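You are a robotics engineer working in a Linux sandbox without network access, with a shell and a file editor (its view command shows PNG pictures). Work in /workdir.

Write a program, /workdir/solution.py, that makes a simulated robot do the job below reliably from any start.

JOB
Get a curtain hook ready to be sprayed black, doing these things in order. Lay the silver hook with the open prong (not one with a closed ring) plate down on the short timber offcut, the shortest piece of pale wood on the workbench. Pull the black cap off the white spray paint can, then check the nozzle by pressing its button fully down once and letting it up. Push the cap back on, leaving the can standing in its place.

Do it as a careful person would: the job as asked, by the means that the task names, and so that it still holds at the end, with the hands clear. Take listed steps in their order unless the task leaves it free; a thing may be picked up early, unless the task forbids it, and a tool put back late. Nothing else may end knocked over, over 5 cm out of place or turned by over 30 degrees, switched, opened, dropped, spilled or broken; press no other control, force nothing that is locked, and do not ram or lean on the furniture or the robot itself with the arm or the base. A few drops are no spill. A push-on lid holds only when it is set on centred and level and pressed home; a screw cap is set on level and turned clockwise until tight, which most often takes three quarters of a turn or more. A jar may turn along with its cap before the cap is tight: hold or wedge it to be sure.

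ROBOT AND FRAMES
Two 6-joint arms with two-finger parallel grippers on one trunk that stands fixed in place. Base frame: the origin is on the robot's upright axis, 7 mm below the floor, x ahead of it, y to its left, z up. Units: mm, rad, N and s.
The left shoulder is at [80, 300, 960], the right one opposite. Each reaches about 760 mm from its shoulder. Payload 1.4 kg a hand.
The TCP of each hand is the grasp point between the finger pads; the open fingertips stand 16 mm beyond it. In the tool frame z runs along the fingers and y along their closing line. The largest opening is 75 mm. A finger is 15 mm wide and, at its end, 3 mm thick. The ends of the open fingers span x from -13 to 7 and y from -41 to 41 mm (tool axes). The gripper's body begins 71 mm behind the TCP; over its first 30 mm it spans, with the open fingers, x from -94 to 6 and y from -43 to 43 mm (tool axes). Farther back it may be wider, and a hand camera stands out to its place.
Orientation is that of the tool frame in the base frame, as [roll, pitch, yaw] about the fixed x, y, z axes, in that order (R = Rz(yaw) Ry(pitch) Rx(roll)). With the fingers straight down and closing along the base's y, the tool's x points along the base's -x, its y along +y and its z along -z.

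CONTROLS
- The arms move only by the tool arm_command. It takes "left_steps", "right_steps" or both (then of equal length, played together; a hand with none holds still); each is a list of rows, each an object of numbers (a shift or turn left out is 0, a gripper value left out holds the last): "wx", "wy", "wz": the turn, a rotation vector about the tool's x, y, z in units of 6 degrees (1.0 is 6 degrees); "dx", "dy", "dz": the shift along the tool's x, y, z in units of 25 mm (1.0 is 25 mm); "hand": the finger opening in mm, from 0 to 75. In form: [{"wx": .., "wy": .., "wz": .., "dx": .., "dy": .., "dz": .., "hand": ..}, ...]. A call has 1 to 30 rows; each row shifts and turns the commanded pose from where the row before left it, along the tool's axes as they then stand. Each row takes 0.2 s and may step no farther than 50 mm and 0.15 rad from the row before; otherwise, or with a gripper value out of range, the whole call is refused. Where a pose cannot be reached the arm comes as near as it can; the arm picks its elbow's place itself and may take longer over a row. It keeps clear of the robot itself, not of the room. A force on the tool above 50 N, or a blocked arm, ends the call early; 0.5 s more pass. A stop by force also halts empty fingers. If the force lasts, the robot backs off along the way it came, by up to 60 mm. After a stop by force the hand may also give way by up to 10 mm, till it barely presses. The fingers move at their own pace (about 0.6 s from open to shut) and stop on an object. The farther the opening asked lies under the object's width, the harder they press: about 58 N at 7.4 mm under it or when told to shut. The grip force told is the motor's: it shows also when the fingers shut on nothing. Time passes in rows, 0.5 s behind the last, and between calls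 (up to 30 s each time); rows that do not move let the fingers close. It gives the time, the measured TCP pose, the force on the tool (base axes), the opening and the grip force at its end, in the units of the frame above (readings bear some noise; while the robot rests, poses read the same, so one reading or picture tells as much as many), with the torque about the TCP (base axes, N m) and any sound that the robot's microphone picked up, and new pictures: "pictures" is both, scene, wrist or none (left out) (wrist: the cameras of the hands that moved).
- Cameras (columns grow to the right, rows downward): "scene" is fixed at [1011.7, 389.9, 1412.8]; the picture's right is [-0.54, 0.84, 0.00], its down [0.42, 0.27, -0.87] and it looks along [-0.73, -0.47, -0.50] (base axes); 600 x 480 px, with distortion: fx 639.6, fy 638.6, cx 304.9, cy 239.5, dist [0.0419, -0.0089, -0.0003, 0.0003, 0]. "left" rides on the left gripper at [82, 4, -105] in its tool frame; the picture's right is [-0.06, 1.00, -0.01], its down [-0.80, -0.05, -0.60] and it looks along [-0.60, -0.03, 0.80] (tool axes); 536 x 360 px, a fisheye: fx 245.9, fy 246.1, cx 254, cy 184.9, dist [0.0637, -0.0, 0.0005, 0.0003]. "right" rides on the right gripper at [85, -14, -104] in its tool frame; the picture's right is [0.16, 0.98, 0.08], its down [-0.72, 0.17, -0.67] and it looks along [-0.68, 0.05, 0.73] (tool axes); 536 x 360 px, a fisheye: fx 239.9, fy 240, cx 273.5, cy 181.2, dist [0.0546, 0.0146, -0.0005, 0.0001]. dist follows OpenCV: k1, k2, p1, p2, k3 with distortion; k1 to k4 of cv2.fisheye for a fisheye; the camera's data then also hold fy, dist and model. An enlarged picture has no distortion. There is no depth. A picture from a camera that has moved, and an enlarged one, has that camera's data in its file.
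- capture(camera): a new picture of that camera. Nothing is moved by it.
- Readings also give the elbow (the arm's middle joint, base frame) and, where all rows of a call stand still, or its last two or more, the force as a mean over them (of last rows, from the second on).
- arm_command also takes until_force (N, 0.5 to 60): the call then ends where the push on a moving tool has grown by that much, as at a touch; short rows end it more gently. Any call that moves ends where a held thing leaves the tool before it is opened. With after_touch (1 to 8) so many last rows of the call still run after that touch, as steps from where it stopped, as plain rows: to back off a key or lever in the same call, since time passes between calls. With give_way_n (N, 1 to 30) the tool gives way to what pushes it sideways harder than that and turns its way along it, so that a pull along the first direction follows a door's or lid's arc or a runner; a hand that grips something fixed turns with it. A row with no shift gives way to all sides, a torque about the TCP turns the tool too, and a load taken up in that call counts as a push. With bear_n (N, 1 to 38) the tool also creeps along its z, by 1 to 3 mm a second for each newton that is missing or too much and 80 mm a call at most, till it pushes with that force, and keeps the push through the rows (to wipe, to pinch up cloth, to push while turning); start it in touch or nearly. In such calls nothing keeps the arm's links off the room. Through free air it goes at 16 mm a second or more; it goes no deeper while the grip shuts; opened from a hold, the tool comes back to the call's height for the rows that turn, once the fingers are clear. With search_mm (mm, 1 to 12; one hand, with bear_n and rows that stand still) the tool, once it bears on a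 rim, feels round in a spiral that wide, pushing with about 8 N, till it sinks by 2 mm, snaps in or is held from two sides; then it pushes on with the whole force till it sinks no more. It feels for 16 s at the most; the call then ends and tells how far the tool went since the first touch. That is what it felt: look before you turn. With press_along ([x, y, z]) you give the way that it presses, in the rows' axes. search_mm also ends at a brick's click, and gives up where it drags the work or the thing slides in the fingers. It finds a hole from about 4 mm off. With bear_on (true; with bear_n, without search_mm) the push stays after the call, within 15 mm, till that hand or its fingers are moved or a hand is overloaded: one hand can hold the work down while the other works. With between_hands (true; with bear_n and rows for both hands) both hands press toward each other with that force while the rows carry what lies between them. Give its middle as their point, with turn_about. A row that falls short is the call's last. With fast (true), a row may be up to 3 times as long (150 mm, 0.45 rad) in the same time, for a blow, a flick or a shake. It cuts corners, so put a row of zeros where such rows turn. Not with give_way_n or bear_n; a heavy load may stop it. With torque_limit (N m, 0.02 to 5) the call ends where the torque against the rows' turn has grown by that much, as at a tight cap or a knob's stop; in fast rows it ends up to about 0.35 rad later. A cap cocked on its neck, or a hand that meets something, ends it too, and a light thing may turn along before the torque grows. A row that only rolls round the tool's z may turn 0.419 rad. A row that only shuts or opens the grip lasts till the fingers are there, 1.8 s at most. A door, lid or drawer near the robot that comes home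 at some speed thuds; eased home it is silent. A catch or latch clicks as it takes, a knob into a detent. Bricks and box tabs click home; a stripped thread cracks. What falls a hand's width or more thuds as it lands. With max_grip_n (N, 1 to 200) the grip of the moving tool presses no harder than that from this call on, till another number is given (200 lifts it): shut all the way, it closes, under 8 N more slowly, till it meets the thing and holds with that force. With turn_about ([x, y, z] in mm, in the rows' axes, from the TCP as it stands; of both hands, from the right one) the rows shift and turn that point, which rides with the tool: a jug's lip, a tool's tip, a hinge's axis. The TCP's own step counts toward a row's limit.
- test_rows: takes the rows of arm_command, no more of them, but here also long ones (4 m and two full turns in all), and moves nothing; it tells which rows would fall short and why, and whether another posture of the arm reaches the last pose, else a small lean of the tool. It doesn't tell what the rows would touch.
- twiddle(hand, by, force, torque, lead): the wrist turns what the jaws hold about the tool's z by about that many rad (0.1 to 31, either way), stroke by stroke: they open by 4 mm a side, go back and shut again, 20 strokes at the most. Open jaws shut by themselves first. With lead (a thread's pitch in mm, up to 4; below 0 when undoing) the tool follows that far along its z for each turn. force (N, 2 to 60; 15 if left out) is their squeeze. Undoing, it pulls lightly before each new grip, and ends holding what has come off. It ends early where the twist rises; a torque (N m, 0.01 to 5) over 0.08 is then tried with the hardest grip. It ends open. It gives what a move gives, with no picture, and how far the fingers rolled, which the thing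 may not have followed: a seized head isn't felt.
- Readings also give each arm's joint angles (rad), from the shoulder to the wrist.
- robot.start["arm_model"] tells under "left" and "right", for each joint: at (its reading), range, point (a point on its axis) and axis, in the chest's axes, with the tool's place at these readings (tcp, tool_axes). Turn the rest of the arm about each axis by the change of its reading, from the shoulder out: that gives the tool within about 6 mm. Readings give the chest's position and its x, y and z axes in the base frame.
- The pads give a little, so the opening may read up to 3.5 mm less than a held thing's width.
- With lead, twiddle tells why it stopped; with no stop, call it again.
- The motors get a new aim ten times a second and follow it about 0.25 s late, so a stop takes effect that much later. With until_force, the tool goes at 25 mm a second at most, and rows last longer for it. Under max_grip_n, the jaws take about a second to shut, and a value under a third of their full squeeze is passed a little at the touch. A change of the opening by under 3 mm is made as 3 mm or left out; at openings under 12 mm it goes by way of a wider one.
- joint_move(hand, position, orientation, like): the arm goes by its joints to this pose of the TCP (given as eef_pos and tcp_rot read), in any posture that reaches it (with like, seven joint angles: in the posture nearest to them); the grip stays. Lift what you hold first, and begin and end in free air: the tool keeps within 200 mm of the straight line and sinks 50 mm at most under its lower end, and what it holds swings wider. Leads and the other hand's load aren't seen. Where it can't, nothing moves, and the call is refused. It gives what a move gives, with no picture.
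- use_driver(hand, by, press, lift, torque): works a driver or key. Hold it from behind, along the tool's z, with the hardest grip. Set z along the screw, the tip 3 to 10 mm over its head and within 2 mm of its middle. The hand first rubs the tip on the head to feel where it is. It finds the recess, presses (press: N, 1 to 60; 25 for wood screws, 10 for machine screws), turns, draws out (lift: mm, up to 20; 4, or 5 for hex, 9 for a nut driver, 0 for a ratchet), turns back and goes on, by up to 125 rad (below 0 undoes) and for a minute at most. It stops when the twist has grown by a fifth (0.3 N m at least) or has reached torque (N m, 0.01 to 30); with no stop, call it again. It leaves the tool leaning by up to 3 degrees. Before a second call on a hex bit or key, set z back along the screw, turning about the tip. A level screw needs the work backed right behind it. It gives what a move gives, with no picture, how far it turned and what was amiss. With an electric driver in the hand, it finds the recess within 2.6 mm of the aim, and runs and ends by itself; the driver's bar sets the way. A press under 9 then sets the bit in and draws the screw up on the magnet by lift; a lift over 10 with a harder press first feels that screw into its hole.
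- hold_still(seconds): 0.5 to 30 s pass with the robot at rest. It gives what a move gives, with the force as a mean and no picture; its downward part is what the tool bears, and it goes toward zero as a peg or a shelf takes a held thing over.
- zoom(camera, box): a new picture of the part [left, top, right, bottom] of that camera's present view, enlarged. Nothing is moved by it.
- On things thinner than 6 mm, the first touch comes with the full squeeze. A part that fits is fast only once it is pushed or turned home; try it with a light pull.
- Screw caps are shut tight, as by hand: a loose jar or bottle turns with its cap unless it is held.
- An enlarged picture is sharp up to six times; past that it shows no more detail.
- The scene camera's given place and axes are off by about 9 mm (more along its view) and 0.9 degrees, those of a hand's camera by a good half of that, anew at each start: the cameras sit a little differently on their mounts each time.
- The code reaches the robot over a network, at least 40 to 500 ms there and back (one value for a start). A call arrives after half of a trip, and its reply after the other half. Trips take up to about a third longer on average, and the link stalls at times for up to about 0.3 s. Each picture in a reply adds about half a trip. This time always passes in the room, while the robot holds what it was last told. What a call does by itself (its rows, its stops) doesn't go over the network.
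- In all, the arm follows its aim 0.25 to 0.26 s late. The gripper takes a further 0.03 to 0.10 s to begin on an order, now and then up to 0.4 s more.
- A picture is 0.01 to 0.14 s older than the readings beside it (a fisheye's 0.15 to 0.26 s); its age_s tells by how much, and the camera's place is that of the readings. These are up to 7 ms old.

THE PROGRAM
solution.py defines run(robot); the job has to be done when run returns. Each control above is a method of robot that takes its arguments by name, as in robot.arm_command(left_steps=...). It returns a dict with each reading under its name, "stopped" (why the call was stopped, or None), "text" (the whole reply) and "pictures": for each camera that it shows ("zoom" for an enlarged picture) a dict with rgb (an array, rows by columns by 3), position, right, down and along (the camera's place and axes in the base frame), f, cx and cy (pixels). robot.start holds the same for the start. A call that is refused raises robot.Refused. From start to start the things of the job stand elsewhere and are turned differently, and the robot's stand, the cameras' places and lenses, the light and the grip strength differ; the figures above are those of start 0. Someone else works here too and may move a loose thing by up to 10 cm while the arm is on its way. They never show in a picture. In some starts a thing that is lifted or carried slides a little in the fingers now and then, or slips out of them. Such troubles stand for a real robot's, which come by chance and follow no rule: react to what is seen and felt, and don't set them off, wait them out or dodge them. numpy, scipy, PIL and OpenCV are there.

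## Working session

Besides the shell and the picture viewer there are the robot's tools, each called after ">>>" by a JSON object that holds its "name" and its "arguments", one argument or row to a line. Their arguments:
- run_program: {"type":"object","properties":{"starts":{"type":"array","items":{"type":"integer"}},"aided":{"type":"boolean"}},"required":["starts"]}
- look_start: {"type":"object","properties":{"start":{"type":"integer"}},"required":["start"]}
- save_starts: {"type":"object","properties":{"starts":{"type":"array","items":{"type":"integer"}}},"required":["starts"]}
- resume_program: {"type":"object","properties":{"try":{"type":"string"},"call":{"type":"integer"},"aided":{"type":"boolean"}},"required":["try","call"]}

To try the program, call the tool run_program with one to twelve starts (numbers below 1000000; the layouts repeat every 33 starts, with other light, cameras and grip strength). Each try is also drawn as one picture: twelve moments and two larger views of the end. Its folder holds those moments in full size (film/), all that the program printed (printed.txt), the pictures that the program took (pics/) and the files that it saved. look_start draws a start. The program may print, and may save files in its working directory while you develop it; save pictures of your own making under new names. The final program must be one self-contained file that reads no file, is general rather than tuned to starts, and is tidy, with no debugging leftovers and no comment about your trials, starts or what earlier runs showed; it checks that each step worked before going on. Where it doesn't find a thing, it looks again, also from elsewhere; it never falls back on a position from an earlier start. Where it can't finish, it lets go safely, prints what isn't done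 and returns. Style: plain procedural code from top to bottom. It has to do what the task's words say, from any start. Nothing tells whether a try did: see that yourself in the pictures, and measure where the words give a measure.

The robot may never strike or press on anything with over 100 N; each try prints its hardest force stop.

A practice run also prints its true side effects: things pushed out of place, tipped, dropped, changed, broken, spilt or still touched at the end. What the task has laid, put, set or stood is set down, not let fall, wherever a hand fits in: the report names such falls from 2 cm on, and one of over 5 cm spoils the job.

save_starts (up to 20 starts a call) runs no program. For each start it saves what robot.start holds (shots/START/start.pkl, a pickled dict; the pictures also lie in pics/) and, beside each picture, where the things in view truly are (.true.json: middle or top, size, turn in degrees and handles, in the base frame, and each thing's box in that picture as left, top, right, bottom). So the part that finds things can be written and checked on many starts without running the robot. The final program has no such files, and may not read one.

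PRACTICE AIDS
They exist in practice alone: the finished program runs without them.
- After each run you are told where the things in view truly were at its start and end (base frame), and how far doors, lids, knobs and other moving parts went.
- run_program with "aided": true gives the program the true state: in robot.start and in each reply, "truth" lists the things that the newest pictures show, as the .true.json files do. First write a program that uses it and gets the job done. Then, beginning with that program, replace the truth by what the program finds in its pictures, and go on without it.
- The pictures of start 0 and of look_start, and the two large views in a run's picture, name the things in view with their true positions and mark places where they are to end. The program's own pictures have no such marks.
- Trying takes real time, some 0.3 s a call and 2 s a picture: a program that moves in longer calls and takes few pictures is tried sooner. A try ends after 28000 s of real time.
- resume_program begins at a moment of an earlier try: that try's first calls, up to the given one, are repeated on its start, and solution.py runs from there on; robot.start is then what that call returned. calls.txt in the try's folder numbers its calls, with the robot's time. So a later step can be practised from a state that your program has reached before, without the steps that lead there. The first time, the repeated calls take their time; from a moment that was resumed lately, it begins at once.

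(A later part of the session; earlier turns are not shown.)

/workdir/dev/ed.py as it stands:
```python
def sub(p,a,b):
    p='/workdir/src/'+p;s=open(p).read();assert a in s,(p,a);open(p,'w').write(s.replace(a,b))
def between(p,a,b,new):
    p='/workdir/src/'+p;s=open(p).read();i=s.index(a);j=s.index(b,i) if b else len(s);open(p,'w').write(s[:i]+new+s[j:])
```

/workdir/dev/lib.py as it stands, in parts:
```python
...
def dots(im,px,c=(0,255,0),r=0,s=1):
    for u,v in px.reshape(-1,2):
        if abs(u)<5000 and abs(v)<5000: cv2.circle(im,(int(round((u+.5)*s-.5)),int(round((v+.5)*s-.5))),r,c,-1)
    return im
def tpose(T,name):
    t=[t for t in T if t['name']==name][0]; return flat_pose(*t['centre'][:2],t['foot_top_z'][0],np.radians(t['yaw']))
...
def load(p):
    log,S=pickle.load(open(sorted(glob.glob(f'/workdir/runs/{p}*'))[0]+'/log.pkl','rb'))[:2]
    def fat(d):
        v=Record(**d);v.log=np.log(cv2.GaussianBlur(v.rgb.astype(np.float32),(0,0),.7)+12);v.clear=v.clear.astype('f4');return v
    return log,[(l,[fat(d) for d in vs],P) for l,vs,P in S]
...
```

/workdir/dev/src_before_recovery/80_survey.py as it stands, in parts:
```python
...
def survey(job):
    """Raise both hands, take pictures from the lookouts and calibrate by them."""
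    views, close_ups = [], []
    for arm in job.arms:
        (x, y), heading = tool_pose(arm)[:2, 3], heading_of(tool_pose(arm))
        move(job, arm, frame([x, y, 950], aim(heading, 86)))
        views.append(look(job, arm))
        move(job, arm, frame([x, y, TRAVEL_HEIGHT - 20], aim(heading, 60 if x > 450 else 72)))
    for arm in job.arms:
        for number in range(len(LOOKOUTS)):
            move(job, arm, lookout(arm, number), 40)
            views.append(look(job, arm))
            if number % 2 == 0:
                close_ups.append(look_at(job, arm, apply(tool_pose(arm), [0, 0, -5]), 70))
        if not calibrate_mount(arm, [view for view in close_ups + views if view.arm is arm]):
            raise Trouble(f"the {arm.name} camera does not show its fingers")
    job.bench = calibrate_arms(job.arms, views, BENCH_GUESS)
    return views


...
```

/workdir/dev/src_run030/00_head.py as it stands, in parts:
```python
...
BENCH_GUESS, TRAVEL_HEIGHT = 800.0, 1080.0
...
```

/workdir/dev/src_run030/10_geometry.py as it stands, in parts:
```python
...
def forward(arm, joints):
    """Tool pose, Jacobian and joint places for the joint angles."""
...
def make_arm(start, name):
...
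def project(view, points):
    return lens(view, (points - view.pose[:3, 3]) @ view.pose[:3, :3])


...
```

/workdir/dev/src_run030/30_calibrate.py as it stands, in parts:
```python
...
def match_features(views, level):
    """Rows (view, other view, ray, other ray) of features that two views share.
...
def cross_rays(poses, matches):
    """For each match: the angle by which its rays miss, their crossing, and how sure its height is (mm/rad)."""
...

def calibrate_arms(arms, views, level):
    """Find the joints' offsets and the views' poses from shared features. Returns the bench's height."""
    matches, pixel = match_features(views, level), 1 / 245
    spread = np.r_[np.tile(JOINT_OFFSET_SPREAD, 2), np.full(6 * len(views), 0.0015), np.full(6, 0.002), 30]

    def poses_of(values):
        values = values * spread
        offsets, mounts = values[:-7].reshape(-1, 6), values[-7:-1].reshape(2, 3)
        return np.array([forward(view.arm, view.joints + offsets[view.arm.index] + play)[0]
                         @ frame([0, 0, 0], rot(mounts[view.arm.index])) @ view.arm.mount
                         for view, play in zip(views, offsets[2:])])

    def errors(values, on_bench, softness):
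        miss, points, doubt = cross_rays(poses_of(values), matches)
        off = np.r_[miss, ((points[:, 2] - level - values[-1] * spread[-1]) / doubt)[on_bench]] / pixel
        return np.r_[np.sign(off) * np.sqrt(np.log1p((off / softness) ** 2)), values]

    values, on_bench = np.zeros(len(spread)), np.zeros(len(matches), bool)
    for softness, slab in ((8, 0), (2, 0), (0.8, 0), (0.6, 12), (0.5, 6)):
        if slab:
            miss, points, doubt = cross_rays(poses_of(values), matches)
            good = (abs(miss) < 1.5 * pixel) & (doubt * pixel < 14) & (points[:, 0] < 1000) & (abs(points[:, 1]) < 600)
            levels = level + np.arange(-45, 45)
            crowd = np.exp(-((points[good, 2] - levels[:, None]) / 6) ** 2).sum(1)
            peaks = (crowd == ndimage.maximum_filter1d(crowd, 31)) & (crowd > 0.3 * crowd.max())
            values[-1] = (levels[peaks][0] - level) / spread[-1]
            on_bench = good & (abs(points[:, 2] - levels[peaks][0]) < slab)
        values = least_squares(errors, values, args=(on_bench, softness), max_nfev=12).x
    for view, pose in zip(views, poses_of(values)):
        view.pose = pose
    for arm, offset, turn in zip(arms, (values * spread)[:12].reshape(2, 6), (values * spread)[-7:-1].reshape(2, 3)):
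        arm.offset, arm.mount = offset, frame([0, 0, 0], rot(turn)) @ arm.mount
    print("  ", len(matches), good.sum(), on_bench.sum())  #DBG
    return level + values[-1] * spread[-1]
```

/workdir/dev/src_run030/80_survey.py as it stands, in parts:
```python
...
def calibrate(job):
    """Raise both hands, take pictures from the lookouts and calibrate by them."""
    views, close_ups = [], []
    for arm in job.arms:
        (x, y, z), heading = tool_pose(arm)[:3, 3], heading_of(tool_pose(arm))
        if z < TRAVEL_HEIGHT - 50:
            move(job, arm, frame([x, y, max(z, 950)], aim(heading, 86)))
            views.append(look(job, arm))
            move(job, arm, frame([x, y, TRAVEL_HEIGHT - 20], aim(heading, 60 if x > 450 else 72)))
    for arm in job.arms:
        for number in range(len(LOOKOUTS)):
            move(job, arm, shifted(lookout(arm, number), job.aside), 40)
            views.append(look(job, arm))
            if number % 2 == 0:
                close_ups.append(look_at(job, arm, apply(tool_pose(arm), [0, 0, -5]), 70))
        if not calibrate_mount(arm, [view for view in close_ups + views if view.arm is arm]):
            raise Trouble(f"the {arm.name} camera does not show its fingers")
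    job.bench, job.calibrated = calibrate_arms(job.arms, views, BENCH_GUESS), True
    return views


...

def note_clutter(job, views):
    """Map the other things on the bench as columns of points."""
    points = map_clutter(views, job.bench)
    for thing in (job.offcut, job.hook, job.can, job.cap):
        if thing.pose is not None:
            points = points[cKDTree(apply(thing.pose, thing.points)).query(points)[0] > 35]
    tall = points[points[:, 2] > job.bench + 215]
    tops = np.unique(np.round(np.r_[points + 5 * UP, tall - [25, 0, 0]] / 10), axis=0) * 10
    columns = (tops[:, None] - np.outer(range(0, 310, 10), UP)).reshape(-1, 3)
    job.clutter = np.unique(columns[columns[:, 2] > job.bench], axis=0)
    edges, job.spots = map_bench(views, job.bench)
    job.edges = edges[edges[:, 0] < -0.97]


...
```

View /workdir/dev/m.png

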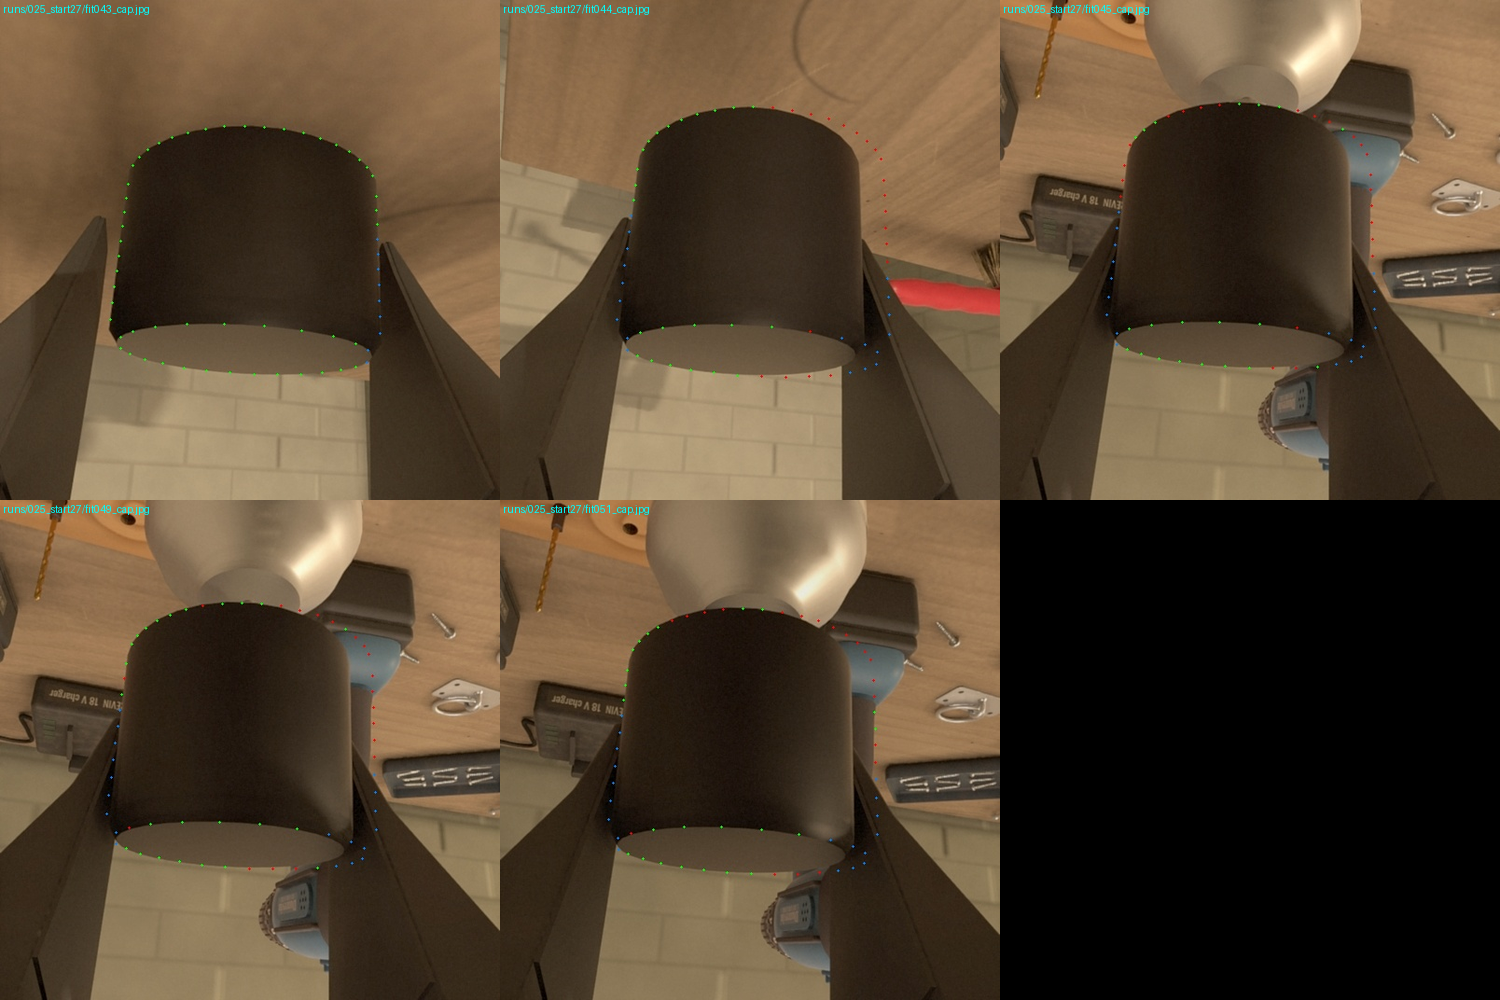

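```bash
cd /workdir/dev && cat mont.py && sed -n '/^def make_view/,/^def [a-z_]*(/p' ../src/10_geometry.py && cat > t51.py <<'E'
from lib import *
import lib
def raw(run):
    log,S=load(run);sv=[s for s in S if s[0]=='survey'][0]
    arms=[make_arm(log[0][2],h) for h in('left','right')]
    for v in sv[1]:
        a=arms[v.arm.index];a.mount=v.arm.mount;v.arm=a;v.pose=forward(a,v.joints)[0]@a.mount
    T=[t for n,k,r in log[:30] for t in r.get('truth',[])]
    return arms,sv[1],tpose(T,'timber offcut')[2,3],sv[2],T
if __name__=='__main__':
    arms,V,z,zb,T=raw(sys.argv[1])
    rec=[];old=lib.cross_rays
    def cr(p,m):
        r=old(p,m)
        if sys._getframe(1).f_code.co_name=='calibrate_arms': rec.append((r,m))
        return r
    lib.cross_rays=cr
    print(z,zb,calibrate_arms(arms,V,800.))
    (miss,P,doubt),m=rec[0];px=1/245
    good=(abs(miss)<1.5*px)&(doubt*px<14)&(P[:,0]<1000)&(abs(P[:,1])<600)
    print(np.histogram(P[good,2],np.arange(740,870,5)))
    ims=[]
    for i in(2,4,6,8):
        v=V[i];im=cv2.resize(v.rgb,None,fx=2,fy=2);k=good&((m[:,0]==i)|(m[:,1]==i))
        for lo,hi,c in((745,775,(255,0,0)),(775,805,(0,255,0)),(805,845,(0,128,255))): dots(im,project(v,P[k&(P[:,2]>lo)&(P[:,2]<hi)]),c,3,2)
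        ims.append(im)
    from PIL import Image
    Image.fromarray(np.vstack([np.hstack(ims[:2]),np.hstack(ims[2:])])).resize((1500,1007)).save('m.png')
    for lo,hi in((745,775),(775,805),(805,845)):
        k=good&(P[:,2]>lo)&(P[:,2]<hi);from collections import Counter;print(lo,Counter((V[int(a)].arm.name[0],V[int(b)].arm.name[0]) for a,b in m[k,:2]))
E
python3 t51.py 031_start82
```

```text
import sys
from PIL import Image, ImageDraw
def mont(files,out,cols=3,w=536,h=None):
    h=h or w
    rows=(len(files)+cols-1)//cols
    M=Image.new('RGB',(w*cols,h*rows))
    for i,f in enumerate(files):
        im=(Image.open(f) if isinstance(f,str) else Image.fromarray(f)).convert('RGB'); s=min(w/im.width,h/im.height)
        im=im.resize((int(im.width*s),int(im.height*s)),Image.LANCZOS)
        if isinstance(f,str): ImageDraw.Draw(im).text((3,3),f[-32:],fill=(0,255,255))
        M.paste(im,(w*(i%cols),h*(i//cols)))
    M.save(out)
if __name__=='__main__':
    w=sys.argv[2].split('x')
    mont(sys.argv[3:],'/workdir/dev/m.png',int(sys.argv[1]),*map(int,w))
def make_view(picture, arm=None):
    """A picture with its lens and its best known pose. Colours are kept as logarithms."""
    view = Record(arm=arm, rgb=np.asarray(picture["rgb"], np.uint8), model=picture.get("model"), dist=picture.get("dist"))
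    view.focal = np.array([picture["f"], picture.get("fy", picture["f"])])
    view.centre = np.array([picture["cx"], picture["cy"]])
    view.log = np.log(cv2.GaussianBlur(view.rgb.astype(np.float32), (0, 0), 0.7) + 12)
    view.pose = camera_pose(picture)
    if arm is not None:
        view.joints, view.gap, view.pose = arm.joints + arm.play, arm.gap, tool_pose(arm) @ arm.mount
    view.clear = clear_pixels(view)
    return view


def lens(view, points):
   2245 773 145
791.0 762.2251893602015 764.026964689867
(array([  0,   0,   3,  24,  64,  65,  18,  17,  44,  62, 123,  52,  39,  32,  22,  12,  53,  60,  15,   9,   3,   6,  14,   5,   1]), array([740, 745, 750, 755, 760, 765, 770, 775, 780, 785, 790, 795, 800, 805, 810, 815, 820, 825, 830, 835, 840, 845, 850, 855, 860, 865]))
745 Counter({('r', 'r'): 164, ('r', 'l'): 6, ('l', 'l'): 4})
775 Counter({('l', 'l'): 224, ('r', 'r'): 58, ('r', 'l'): 55})
805 Counter({('l', 'l'): 140, ('r', 'l'): 34, ('r', 'r'): 32})
```

View /workdir/dev/m.png

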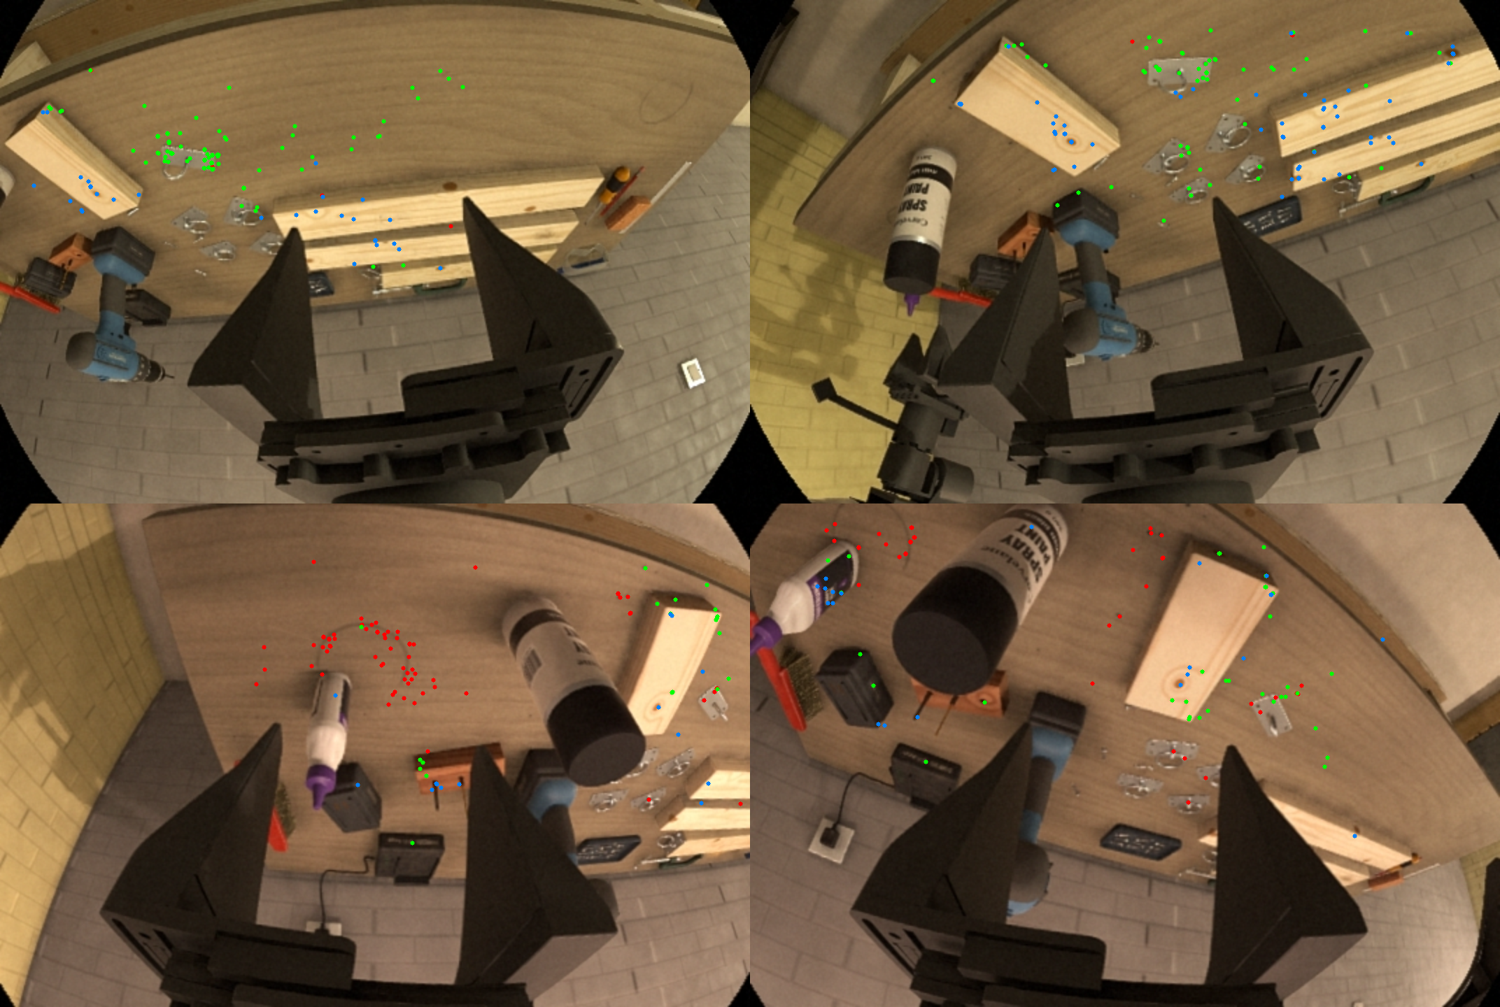

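```bash
cd /workdir/dev && cat > t52.py <<'E'
from t51 import *
out={}
runs=sorted(os.path.basename(os.path.dirname(p)) for p in glob.glob('/workdir/runs/0[23]*/log.pkl') if int(os.path.basename(os.path.dirname(p))[:3])>=24)
for r in runs[int(sys.argv[1])::2]:
    try:
        arms,V,z,zb,T=raw(r+'/../'+r) 
    except Exception as e: print(r,e);continue
    m=match_features(V,800.)
    out[r]=(arms,[Record(arm=v.arm,joints=v.joints) for v in V],m,z,zb)
    for a in arms: a.lens=None
pickle.dump(out,open('cal%s.pkl'%sys.argv[1],'wb'));print(len(out))
E
time (python3 t52.py 0 & python3 t52.py 1; wait)
```

```text
25
26
real	2m42.989s
user	5m9.872s
sys	0m5.111s
```

```bash
cd /workdir/dev && cat > t53.py <<'E'
import os;os.environ['OMP_NUM_THREADS']=os.environ['OPENBLAS_NUM_THREADS']='1'
from lib import *
import lib,time,io,contextlib
from multiprocessing import Pool
D={**pickle.load(open('cal0.pkl','rb')),**pickle.load(open('cal1.pkl','rb'))}
src=open('../src/30_calibrate.py').read();src=src[src.index('def calibrate_arms'):]
src=src.replace('print("  ", len(matches), good.sum(), on_bench.sum())','LAST[:]=[len(matches),good.sum(),on_bench.sum(),(values**2).sum(),(errors(values,0*on_bench>0,.8)**2).sum(),sum((abs(miss)<1.5*pixel)&np.array([views[int(a)].arm is not views[int(b)].arm for a,b in matches[:,:2]]))]')
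def one(a):
    r,subs=a;s=src
    for x,y in subs: assert x in s;s=s.replace(x,y)
    g=dict(vars(lib));g['LAST']=[];exec(s,g)
    arms,V,m,z,zb=pickle.loads(pickle.dumps(D[r]));g['match_features']=lambda *a:m
    t=time.process_time();b=g['calibrate_arms'](arms,V,800.)
    return b-z,g['LAST'],np.degrees(np.r_[arms[0].offset,arms[1].offset]),time.process_time()-t
if __name__=='__main__':
    for subs in([],[('max_nfev=12','max_nfev=40')],[('((8, 0),','((30, 0), (8, 0),')],[('((8, 0),','((16, 0), (5, 0),')]):
        print(subs,*one(('031_start82',subs)))
E
python3 t53.py; cat truecam.py | head -30
```

```text
[] -26.973275805476078 [2245, np.int64(773), np.int64(145), np.float64(110.71621807411391), np.float64(4308.262838117577), np.int64(143)] [ 1.17 -0.02  0.15 -0.84 -0.59 -2.21 -1.43  2.12  0.45  4.7   0.49  0.41] 8.191157997
[('max_nfev=12', 'max_nfev=40')] -26.973172058738328 [2245, np.int64(773), np.int64(145), np.float64(110.71582624065425), np.float64(4308.261884710109), np.int64(143)] [ 1.17 -0.02  0.15 -0.84 -0.59 -2.21 -1.43  2.12  0.45  4.7   0.49  0.41] 9.314943922
[('((8, 0),', '((30, 0), (8, 0),')] -26.973283060796234 [2245, np.int64(773), np.int64(145), np.float64(110.7165114266484), np.float64(4308.260235670206), np.int64(143)] [ 1.17 -0.02  0.15 -0.84 -0.59 -2.21 -1.43  2.12  0.45  4.7   0.49  0.41] 9.532461454
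[('((8, 0),', '((16, 0), (5, 0),')] -26.973352740425412 [2245, np.int64(773), np.int64(145), np.float64(110.71674540164865), np.float64(4308.262927827627), np.int64(143)] [ 1.17 -0.02  0.15 -0.84 -0.59 -2.21 -1.43  2.12  0.45  4.7   0.49  0.41] 10.055446496999998
import numpy as np, json, pickle, itertools
from scipy.spatial.transform import Rotation as Rot
from scipy.optimize import least_squares
def camR(p): 
    R=np.c_[p['right'],p['down'],p['along']]; u,_,v=np.linalg.svd(R); return u@v
def projc(p,X):
    fy=p.get('fy',p['f'])
    if p.get('model')=='fisheye':
        r=np.hypot(X[...,0],X[...,1])+1e-9; t=np.arctan2(r,X[...,2]); k=p['dist']
        s=t*(1+k[0]*t**2+k[1]*t**4+k[2]*t**6+k[3]*t**8)/r
        return np.stack([p['cx']+p['f']*X[...,0]*s,p['cy']+fy*X[...,1]*s],-1)
    x=X[...,0]/X[...,2];y=X[...,1]/X[...,2]
    if 'dist' in p:
        k=p['dist'];r2=x*x+y*y;s=1+k[0]*r2+k[1]*r2*r2
        x,y=x*s+2*k[2]*x*y+k[3]*(r2+2*x*x),y*s+k[2]*(r2+2*y*y)+2*k[3]*x*y
    return np.stack([p['cx']+p['f']*x,p['cy']+fy*y],-1)
def corners(t):
    c=np.array(list(itertools.product([-.5,.5],repeat=3)))*t['size']
    ce=np.array(t['centre']); 
    return c@Rot.from_euler('z',t['yaw'],degrees=True).as_matrix().T+ce
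def truecam(p,things):
    T=[t for t in things if 'box' in t and t.get('tilt',1)==0 and 'size' in t]
    if len(T)<3: return None
    C=np.array([corners(t) for t in T]);B=np.array([t['box'] for t in T])
    R0=camR(p);p0=np.array(p['position'])
    def res(x):
        R=Rot.from_rotvec(x[3:]).as_matrix()@R0
        uv=projc(p,(C-p0-x[:3])@R)
        return (np.c_[uv.min(1),uv.max(1)]-B).ravel()
    s=least_squares(res,np.zeros(6),loss='soft_l1',x_scale=[1,1,1,.003,.003,.003])
```

```bash
cd /workdir/dev && cat > t54.py <<'E'
from t53 import *
from collections import Counter
if __name__=='__main__':
    with Pool(2) as p: R=p.map(one,[(r,[]) for r in sorted(D)])
    for r,x in zip(sorted(D),R): print(r[:3],r[9:],'%.0f'%x[0],[int(k) for k in x[1]],np.round(x[2],1))
E
time python3 t54.py
```

```text
024 1 -3 [5312, 2055, 1394, 36, 5573, 496] [ 0.5  0.2  0.  -2.8 -0.1  1.2 -0.4  0.4 -0.6 -0.9  0.1 -0.9]
024 12 -4 [7045, 3073, 2223, 48, 6341, 861] [-0.3  0.4 -0.   1.6  0.  -2.1  0.6  0.4 -0.1  0.9  0.6  0.6]
024 7 -1 [3853, 1659, 1082, 33, 5508, 389] [-1.2  0.1  0.1  1.1 -4.  -2.6 -0.2 -0.1  0.2  0.9 -0.7 -3. ]
025 16 -2 [3452, 1425, 668, 133, 5123, 273] [ 1.7  0.1  0.  -1.1 -0.6 -2.6 -1.5  1.5  0.1  5.8  0.1  0.5]
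025 20 1 [2983, 1249, 685, 58, 3865, 159] [ 1.8 -0.3  0.1 -2.2  0.1  1.6 -1.3  0.1 -0.3  3.2  0.9  3.7]
025 26 -2 [4166, 1874, 1216, 30, 5549, 424] [-0.1  0.3 -0.2 -0.5 -0.4 -1.2  0.2  0.  -0.2 -0.6  0.2 -1.3]
025 27 -2 [3732, 1405, 801, 51, 5393, 223] [-1.5  0.4 -0.   1.2  0.5  1.2  0.9 -0.1 -0.1 -3.1 -3.   0. ]
025 28 1 [3360, 1285, 575, 23, 4185, 212] [-0.4  0.1 -0.3  3.3 -0.4 -0.6  0.5 -0.3  0.1  2.2  0.5 -0.2]
025 9 -1 [2575, 984, 446, 23, 4033, 226] [-0.2  0.4 -0.2  1.6  0.1 -2.9  0.6 -0.1 -0.1  0.1 -0.5 -0.5]
026 33 -3 [4320, 1543, 932, 31, 5367, 451] [ 0.1  0.1  0.  -1.4 -1.9  0.1 -0.2  0.3 -0.4  0.6  0.4 -3.5]
026 35 -2 [6676, 3328, 2604, 72, 6980, 923] [ 0.7  0.4 -0.2  1.3  0.4  1.4 -0.8  0.5 -0.1  2.8 -1.2 -1.7]
026 36 -4 [3706, 1204, 575, 31, 4581, 273] [ 0.6  0.3  0.   0.3 -0.2 -3.  -0.6  0.3  0.1  1.9 -0.9  1.1]
026 37 -2 [2484, 957, 437, 20, 4111, 240] [-0.5  0.2 -0.1 -1.5 -1.4  1.1  0.4 -0.  -0.1 -1.6  1.  -0.8]
026 39 -3 [3951, 1614, 991, 38, 4663, 247] [ 0.4  0.4 -0.1  0.3  2.  -4.9 -0.   0.2 -0.2 -0.3 -1.7 -0.2]
026 41 3 [3510, 1148, 561, 39, 6026, 333] [-1.   0.  -0.3  1.  -2.2 -2.2 -0.5 -0.  -0.2 -0.  -3.6  1.3]
026 48 0 [3300, 1445, 872, 8, 4262, 208] [-0.2 -0.1  0.1  0.  -1.3  0.2 -0.  -0.1 -0.1  0.6 -0.2 -0.1]
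026 52 -1 [3513, 1402, 623, 41, 4805, 322] [-0.8  0.3 -0.2  0.8  0.1 -0.6 -0.  -0.3  0.  -1.8 -2.5  5. ]
027 33 -4 [4186, 1502, 921, 29, 5017, 410] [ 0.1  0.1  0.1 -1.5 -1.8  0.1 -0.2  0.4 -0.2  0.3  0.4 -3.6]
027 48 0 [3346, 1451, 888, 13, 4641, 218] [-0.2 -0.   0.   0.1 -1.4  0.3 -0.1 -0.1  0.1  0.6 -0.3 -0.1]
027 52 0 [3506, 1396, 627, 35, 4685, 334] [-0.8  0.1 -0.2  0.9 -0.1 -0.7  0.  -0.3  0.  -1.7 -2.4  5.2]
028 38 1 [4882, 2457, 1766, 59, 4971, 286] [ 0.3  0.2 -0.1  1.5 -1.8  4.1 -0.1 -0.   0.2  3.3  1.3 -0.1]
028 43 -5 [3039, 1018, 543, 24, 4306, 93] [ 0.2  0.5  0.3  0.  -0.3 -4.   0.2  0.4  0.   0.5  0.6  0.6]
028 44 -2 [3804, 1826, 1001, 29, 4376, 375] [ 0.1  0.2 -0.   0.  -0.5 -0.1 -0.6  0.1 -0.1  0.6 -1.7 -3.2]
028 46 2 [2766, 1110, 589, 55, 5385, 172] [-1.9  0.4 -0.1  2.9 -0.6  1.6  1.2 -0.6 -0.1 -1.5 -1.8 -0.2]
028 47 3 [3906, 1954, 1273, 48, 4542, 221] [ 0.4 -0.2 -0.4 -0.8 -0.9  1.9 -1.4 -0.4 -0.1  0.4 -2.8  0.9]
028 50 -1 [2385, 802, 282, 33, 4360, 103] [-1.   0.6  0.1  3.2 -0.9 -0.2  0.9 -0.1  0.   0.7 -0.2 -2. ]
028 51 3 [4889, 2282, 1740, 66, 4297, 315] [ 1.  -0.4 -0.2 -0.7  0.   6.8 -1.6 -0.4  0.1  2.3 -1.8  0.6]
028 54 -7 [3058, 844, 378, 60, 5436, 327] [ 1.3  0.1 -0.  -3.4  0.4 -0.2 -1.2  0.7 -0.5  0.6  0.2 -4.5]
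029 55 -2 [3788, 1806, 1064, 32, 4250, 320] [-0.8 -0.1 -0.1  0.8 -0.4 -3.   0.3  0.  -0.2 -0.9 -2.2 -2. ]
029 56 -2 [3753, 1576, 1101, 31, 4813, 415] [ 0.5 -0.2  0.3 -2.1  0.8  3.4 -0.9  0.3 -0.4 -0.  -1.5  0.8]
029 57 -1 [3079, 1185, 666, 45, 5051, 110] [-1.4  0.5 -0.1  2.7 -0.6 -0.1  0.7  0.   0.1 -1.4 -1.4 -3.3]
029 58 2 [2420, 1024, 399, 66, 3846, 175] [ 0.4  0.7  0.3 -3.5 -0.  -0.8 -1.  -0.  -0.4  1.8 -1.1  1.5]
029 62 -2 [3191, 1285, 711, 30, 4160, 218] [-0.4  0.4 -0.2  1.5  1.3 -2.4  0.5 -0.1  0.  -0.3 -0.2 -2.3]
029 63 -1 [2625, 891, 379, 24, 4779, 254] [-0.5  0.1 -0.  -0.3  1.6  0.3  1.2 -0.2 -0.1 -3.   0.4  0.5]
030 40 -0 [3896, 1547, 1006, 34, 4936, 350] [-1.1 -0.  -0.   1.3 -3.7 -2.  -0.2 -0.1  0.   1.  -0.6 -2.8]
030 42 -2 [5988, 2701, 1767, 49, 5286, 752] [-0.2  0.7 -0.5  1.4  0.2 -2.8  0.5  0.1 -0.3  0.  -0.3 -0.1]
030 45 -4 [3301, 1388, 882, 27, 4667, 133] [ 0.1  0.3  0.2  1.7  0.1 -1.6  0.4  0.3  0.   0.8  0.3 -0.4]
030 53 1 [5126, 2523, 1846, 71, 5378, 389] [ 2.  -0.1 -0.2 -2.   0.   1.2 -1.4  0.1 -0.2  3.1  0.8  3.7]
030 59 -5 [3650, 1618, 995, 26, 4988, 331] [-0.   0.4  0.1 -0.7 -0.  -0.9  0.2  0.2  0.1 -0.7  0.2 -1.3]
030 65 -3 [3855, 1626, 1147, 43, 4049, 256] [ 0.6  0.3 -0.2 -1.1  2.7  2.7 -0.2  0.1  0.  -1.9 -1.7  0.9]
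030 67 -4 [5560, 2589, 1981, 39, 6043, 840] [ 0.4  0.3 -0.1 -2.8 -0.   1.5 -0.4  0.6 -0.7 -1.1  0.1 -1.1]
031 100 -5 [3157, 935, 443, 24, 4782, 257] [ 0.5  0.1  0.  -2.7  0.1  1.6 -0.4  0.4 -0.3 -1.2 -0.1 -1.5]
031 60 -2 [3504, 1306, 698, 52, 5237, 189] [-1.6  0.4 -0.1  1.3  0.4  1.1  0.9 -0.1  0.  -3.1 -2.8  0.5]
031 61 1 [2377, 935, 372, 23, 3474, 141] [-0.3  0.2 -0.1  3.3 -0.6 -0.8  0.4 -0.2 -0.1  2.4  0.4 -0.2]
031 64 -2 [3728, 1735, 1119, 44, 5166, 455] [-1.1  0.2 -0.   2.3 -0.9 -0.   0.3  0.   0.1  0.  -1.6  1.9]
031 66 -5 [2136, 537, 220, 25, 4098, 154] [ 0.2  0.2  0.2 -1.6 -1.6  0.6 -0.5  0.3 -0.2  0.5  0.3 -4.1]
031 73 -1 [2159, 626, 229, 26, 4878, 150] [-1.2 -0.   0.1  1.1 -4.1 -2.8 -0.2  0.1  0.1  0.9 -0.4 -2.3]
031 75 -2 [3464, 1511, 822, 30, 4713, 301] [-0.4  0.5 -0.5  1.6  0.  -3.1  0.5  0.  -0.1  0.  -0.4 -0.3]
031 82 -27 [2245, 773, 145, 110, 4308, 143] [ 1.2 -0.   0.2 -0.8 -0.6 -2.2 -1.4  2.1  0.5  4.7  0.5  0.4]
031 88 -4 [5114, 2458, 1591, 50, 4638, 434] [-1.1  0.3 -0.   0.3 -0.7 -3.5  0.3  0.4 -0.5 -1.1 -1.8 -1.5]
031 89 -5 [2676, 760, 293, 33, 4497, 404] [ 0.7  0.1  0.1 -2.4  0.7  3.1 -1.1  0.4 -0.  -0.3 -1.1  1.6]
real	3m29.965s
user	6m24.382s
sys	0m2.055s
```

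```bash
cd /workdir/dev && python3 - <<'E'
from ed import *
between('30_calibrate.py','    values, on_bench = np.zeros(len(spread))','    for view, pose in zip(views, poses_of(values)):','''    hands = np.array([view.arm.index for view in views])[matches[:, :2].astype(int)]
    values, each_hand = np.zeros(len(spread)), [(hands == arm.index).all(1) for arm in arms]
    for softness, slab, groups in ((8, 0, []), (2, 0, []), (0.8, 0, []), (1.5, 12, each_hand), (0.6, 12, [True]),
                                   (0.5, 6, [True])):
        miss, points, doubt = cross_rays(poses_of(values), matches)
        good = (abs(miss) < 1.5 * pixel) & (doubt * pixel < 14) & (points[:, 0] < 1000) & (abs(points[:, 1]) < 600)
        on_bench = np.zeros(len(matches), bool)
        for group in groups:
            height = lowest_level(points[good & group, 2], level)
            values[-1] = (height - level) / spread[-1]
            on_bench |= good & group & (abs(points[:, 2] - height) < slab)
        values = least_squares(errors, values, args=(on_bench, softness), max_nfev=12).x
''')
sub('30_calibrate.py','''def calibrate_arms(''','''def lowest_level(heights, guess):
    """The lowest height near the guess at which many points lie."""
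    levels = guess + np.arange(-60, 60)
    crowd = np.exp(-((heights - levels[:, None]) / 6) ** 2).sum(1)
    return levels[(crowd == ndimage.maximum_filter1d(crowd, 31)) & (crowd >= 0.3 * crowd.max())][0]


def calibrate_arms(''')
sub('80_survey.py','job.bench, job.calibrated = calibrate_arms(job.arms, views, BENCH_GUESS), True','job.bench = calibrate_arms(job.arms, views, BENCH_GUESS)')
sub('80_survey.py','''    note_clutter(job, views)
    for thing in [''','''    note_clutter(job, views)
    job.calibrated |= job.offcut.pose is not None and job.can.pose is not None
    for thing in [''')
E
sed -i "s/print(r\[:3\],r\[9:\],'%.0f'%x\[0\],\[int(k) for k in x\[1\]\],np.round(x\[2\],1))/print(r[9:],'%.0f'%x[0],[int(k) for k in x[1]][2:],np.round(x[2],1) if int(r[9:])%33==16 else '',end=' | ')/" t54.py; time python3 t54.py
```

```text
1 -3 [1395, 36, 5573, 496]  | 12 -4 [2223, 48, 6341, 861]  | 7 -1 [1083, 33, 5509, 389]  | 16 -3 [866, 125, 5133, 264] [ 1.9  0.2 -0.  -1.2 -0.7 -2.6 -1.6  0.8 -0.1  6.7  0.5  0.7] | 20 1 [685, 58, 3865, 159]  | 26 -2 [1216, 30, 5549, 424]  | 27 -2 [802, 51, 5394, 223]  | 28 1 [573, 23, 4185, 212]  | 9 -1 [447, 23, 4033, 226]  | 33 -3 [933, 31, 5367, 451]  | 35 -2 [2606, 72, 6980, 923]  | 36 -4 [575, 32, 4582, 272]  | 37 -2 [437, 20, 4112, 240]  | 39 -3 [993, 38, 4663, 247]  | 41 3 [562, 39, 6027, 333]  | 48 0 [873, 8, 4262, 208]  | 52 -1 [628, 41, 4805, 322]  | 33 -4 [921, 29, 5017, 410]  | 48 0 [888, 13, 4641, 218]  | 52 0 [627, 35, 4685, 334]  | 38 1 [1765, 60, 4972, 286]  | 43 -5 [543, 24, 4306, 93]  | 44 -2 [1001, 29, 4376, 375]  | 46 2 [589, 55, 5385, 172]  | 47 3 [1277, 48, 4542, 221]  | 50 -1 [284, 33, 4360, 104]  | 51 3 [1742, 66, 4297, 315]  | 54 -7 [377, 60, 5436, 327]  | 55 -2 [1065, 32, 4250, 320]  | 56 -2 [1101, 31, 4813, 415]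  | 57 -1 [664, 45, 5051, 110]  | 58 2 [403, 66, 3846, 175]  | 62 -2 [712, 30, 4161, 217]  | 63 -1 [379, 24, 4779, 255]  | 40 -0 [1007, 34, 4936, 351]  | 42 -2 [1768, 49, 5286, 752]  | 45 -4 [882, 27, 4667, 133]  | 53 1 [1850, 71, 5377, 389]  | 59 -5 [996, 26, 4989, 331]  | 65 -3 [1150, 43, 4051, 256]  | 67 -4 [1981, 39, 6043, 840]  | 100 -6 [443, 24, 4783, 257]  | 60 -2 [695, 52, 5237, 189]  | 61 1 [370, 23, 3474, 141]  | 64 -2 [1120, 44, 5166, 455]  | 66 -5 [220, 25, 4099, 154]  | 73 -1 [229, 26, 4878, 150]  | 75 -2 [823, 30, 4713, 301]  | 82 -11 [359, 133, 4381, 128] [ 1.5  0.7  0.1 -1.7 -0.3 -2.2 -1.7  1.3 -0.1  6.1  0.8  0.6] | 88 -4 [1588, 50, 4638, 434]  | 89 -5 [294, 33, 4497, 404]  | 
real	3m56.555s
user	7m15.170s
sys	0m2.302s
```

```bash
cd /workdir/dev && cat > t55.py <<'E'
from t53 import *
if __name__=='__main__':
  K=[k for k in sorted(D) if int(k[9:]) in (16,82,20,53,54,46,51,66,100,43)]
  for sp in eval(sys.argv[1]):
    print(sp)
    with Pool(2) as p: R=p.map(one,[(r,[('JOINT_OFFSET_SPREAD','np.radians(%s)'%sp)]) for r in K])
    for r,x in zip(K,R): print(' ',r[9:],'%.0f'%x[0],[int(k) for k in x[1]][2:],np.round(x[2],1))
E
time python3 t55.py "[[1.2,.35,.35,3,2.5,3],[1.2,.7,.7,3,2.5,3]]"
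```

```text
[1.2, 0.35, 0.35, 3, 2.5, 3]
  16 -2 [869, 94, 5088, 270] [ 2.3  0.2 -0.2 -1.1 -0.6 -2.6 -2.1  0.6  0.   6.9  0.3  0.4]
  20 1 [682, 24, 3825, 162] [ 2.1 -0.2  0.  -2.2  0.2  1.8 -1.6  0.  -0.1  3.3  0.8  3.7]
  43 -5 [542, 21, 4304, 93] [ 0.2  0.5  0.4  0.  -0.3 -4.   0.3  0.4  0.   0.5  0.6  0.7]
  46 2 [597, 22, 5351, 170] [-2.2  0.3  0.   2.9 -0.7  1.5  1.5 -0.4 -0.2 -1.5 -1.7 -0.1]
  51 3 [1745, 38, 4236, 315] [ 1.2 -0.3 -0.3 -0.7  0.1  6.8 -1.8 -0.4  0.2  2.3 -1.9  0.5]
  54 -7 [378, 35, 5415, 327] [ 1.5  0.2 -0.1 -3.4  0.5 -0.1 -1.4  0.6 -0.3  0.6  0.2 -4.6]
  53 1 [1842, 34, 5336, 388] [ 2.2 -0.1 -0.4 -2.   0.1  1.3 -1.6  0.  -0.   3.2  0.7  3.6]
  100 -5 [442, 19, 4783, 258] [ 0.6  0.1 -0.  -2.7  0.1  1.7 -0.5  0.4 -0.2 -1.3 -0.1 -1.5]
  66 -5 [221, 20, 4095, 156] [ 0.3  0.2  0.1 -1.6 -1.5  0.7 -0.6  0.2 -0.2  0.5  0.3 -4.2]
  82 -11 [359, 100, 4335, 138] [ 2.   0.8 -0.2 -1.7 -0.4 -2.1 -2.5  1.3  0.1  6.2  0.6  0.2]
[1.2, 0.7, 0.7, 3, 2.5, 3]
  16 -3 [866, 88, 5082, 269] [ 2.2  0.5 -0.6 -1.  -0.6 -2.6 -2.2  0.9 -0.4  7.   0.3  0.4]
  20 2 [687, 24, 3824, 162] [ 2.1 -0.3  0.1 -2.2  0.2  1.8 -1.6  0.1 -0.3  3.4  0.8  3.6]
  43 -6 [540, 18, 4300, 93] [ 0.1  0.5  0.4 -0.1 -0.3 -4.   0.3  0.6 -0.1  0.5  0.6  0.6]
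  46 2 [593, 19, 5348, 170] [-2.2  0.4 -0.2  3.  -0.7  1.5  1.4 -0.5 -0.3 -1.5 -1.7 -0.1]
  51 3 [1743, 37, 4240, 315] [ 1.3 -0.3 -0.4 -0.6  0.1  6.8 -1.9 -0.7  0.6  2.2 -1.9  0.6]
  54 -7 [376, 33, 5412, 327] [ 1.4  0.4 -0.6 -3.2  0.5 -0.2 -1.5  0.9 -0.9  0.9  0.1 -4.7]
  53 2 [1842, 35, 5339, 389] [ 2.2  0.1 -0.7 -1.8  0.1  1.3 -1.7  0.  -0.1  3.2  0.7  3.6]
  100 -5 [444, 19, 4787, 258] [ 0.5  0.2 -0.1 -2.7  0.1  1.6 -0.5  0.6 -0.7 -1.  -0.1 -1.5]
  66 -5 [215, 21, 4096, 156] [ 0.3  0.3  0.1 -1.6 -1.6  0.6 -0.6  0.4 -0.4  0.6  0.3 -4.2]
  82 -14 [362, 82, 4310, 137] [ 1.8  1.5 -0.9 -1.5 -0.4 -2.2 -2.6  1.9 -0.6  6.3  0.6  0.1]
real	2m4.072s
user	3m15.489s
sys	0m1.092s
```

```bash
cd /workdir/dev && cat > t56.py <<'E'
from t53 import *
if __name__=='__main__':
  K=[k for k in sorted(D) if int(k[9:]) in (16,82)]
  for r in K:
    x=one((r,[('JOINT_OFFSET_SPREAD','np.radians([1.2,.35,.35,3,2.5,3])'),('    return level +','    print(np.round(values[:-1].reshape(-1,6),1),[v.arm.index for v in views])\n    return level +')]))
    print(np.array([v.joints for v in D[r][1]]))
E
python3 t56.py; sed -n '/^def make_arm/,/^def tool_pose/p' ../src/10_geometry.py
```

```text
[[ 1.9  0.7 -0.7 -0.4 -0.3 -0.9]
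 [-1.8  1.7  0.   2.3  0.1  0.1]
 [-0.8  0.1 -0.9 -1.4 -0.1  0.3]
 [ 1.   2.8  3.6  3.2  0.7 -0.8]
 [-0.2  0.6  0.6  0.8 -2.3  0.9]
 [-0.3  0.2 -0.2 -0.3 -0.8  0.6]
 [ 0.9  0.2  0.1  0.3  1.6 -0.9]
 [ 0.5 -1.   0.3  0.7  1.6 -0.9]
 [ 0.4  0.1 -0.3 -0.4 -0.3  1. ]
 [-0.9 -0.3 -1.6 -1.5 -1.3  0.9]
 [-0.6 -0.6 -1.3 -1.4  1.3 -1.1]
 [-0.1 -1.6 -0.3  0.2 -0.4  0. ]
 [ 0.1 -1.5  0.  -0.6 -0.8  0.1]] [0, 1, 0, 0, 0, 0, 1, 1, 1, 1]
[[ 0.    0.37  1.51  1.2   1.57 -0.  ]
 [-0.    0.84  0.72  1.39  1.57  0.01]
 [-0.35  0.05  1.37  1.38  1.48 -0.24]
 [ 0.    0.11  1.32  1.26  1.57  0.  ]
 [ 0.57  0.21  1.21  1.32  1.66  0.2 ]
 [ 0.36  0.01  1.4   1.38  1.64  0.17]
 [-0.34  0.05  1.36  1.39  1.48 -0.24]
 [-0.01  0.12  1.32  1.26  1.57 -0.01]
 [ 0.57  0.21  1.2   1.32  1.66  0.2 ]
 [ 0.35  0.01  1.41  1.38  1.63  0.16]]
[[ 1.7  2.4 -0.5 -0.6 -0.2 -0.7]
 [-2.1  3.6  0.2  2.1  0.2  0.1]
 [-0.4  0.9 -1.1 -1.7  0.2 -0. ]
 [-0.7  1.   3.4  4.3  1.4  0.8]
 [-0.6 -0.1  0.5  1.2 -1.1  0.3]
 [-0.6  0.5 -0.  -0.8 -0.6  0.5]
 [ 0.6  0.2  0.  -0.   1.2 -0.8]
 [ 1.1 -0.9  0.5  1.3  0.1 -0. ]
 [ 0.2 -0.9 -1.7 -0.7 -0.4  0.3]
 [-0.4 -0.  -1.6 -2.3 -0.6  0.6]
 [ 0.5  0.8 -0.5 -1.1  0.4 -1. ]
 [ 0.3  0.   0.5 -0.1 -0.7 -0.7]
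 [ 0.1 -0.5  0.  -0.5 -0.2  0.1]] [0, 1, 0, 0, 0, 0, 1, 1, 1, 1]
[[-0.    0.36  1.52  1.2   1.57 -0.  ]
 [-0.    0.85  0.74  1.39  1.57  0.  ]
 [-0.35  0.05  1.36  1.38  1.49 -0.24]
 [-0.    0.12  1.31  1.27  1.57 -0.  ]
 [ 0.56  0.21  1.2   1.33  1.66  0.2 ]
 [ 0.35  0.02  1.4   1.38  1.64  0.17]
 [-0.35  0.05  1.37  1.39  1.48 -0.24]
 [-0.    0.11  1.33  1.26  1.57 -0.  ]
 [ 0.56  0.21  1.2   1.32  1.65  0.2 ]
 [ 0.35  0.01  1.4   1.38  1.63  0.16]]
def make_arm(start, name):
    model, used = start["arm_model"][name], [0, 1, 3, 4, 5, 6]
    chest = frame(start["chest position"], np.array(start["chest axes"]).T)
    arm = Record(name=name, used=used, index=int(name == "right"), side=1 if name == "left" else -1)
    arm.zero, arm.limits = np.array(model["at"])[used], np.array(model["range"])[used]
    arm.axes = unit(np.array(model["axis"])[used]) @ chest[:3, :3].T
    arm.points = apply(chest, np.array(model["point"])[used])
    arm.tool = chest @ frame(model["tcp"], rot(rotvec(np.array(model["tool_axes"]).T)))
    arm.mount = np.linalg.inv(read_pose(arm, start)) @ camera_pose(start["pictures"][name])
    arm.joints, arm.held, arm.away, arm.carrying, arm.adrift = arm.zero, None, None, False, False
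    arm.offset, arm.play, arm.sag, arm.push = np.zeros((4, 6))
    take_readings(arm, start)
    arm.order, arm.lens = arm.joints, make_view(start["pictures"][name], arm)
    return arm


def take_readings(arm, reply):
    coarse = np.array(reply[arm.name + "_joint angles"])[arm.used]
    fine = inverse(arm, read_pose(arm, reply), coarse, -0.2)
    joints = coarse if fine is None else fine
    arm.play, arm.joints = np.clip(arm.play + arm.joints - joints, -JOINT_PLAY, JOINT_PLAY), joints
    arm.gap = reply[arm.name + "_finger_gap"]
    arm.force = np.array(reply.get(arm.name + "_mean force", reply[arm.name + "_contact_force"]))


def grips(arm):
    """Whether the fingers stand about as far apart as the thing they took is wide."""
    return 0.75 * arm.width - 2.5 < arm.gap < arm.width + 5


def true_joints(arm):
    return arm.joints + arm.play + arm.offset


def tool_pose(arm):
```

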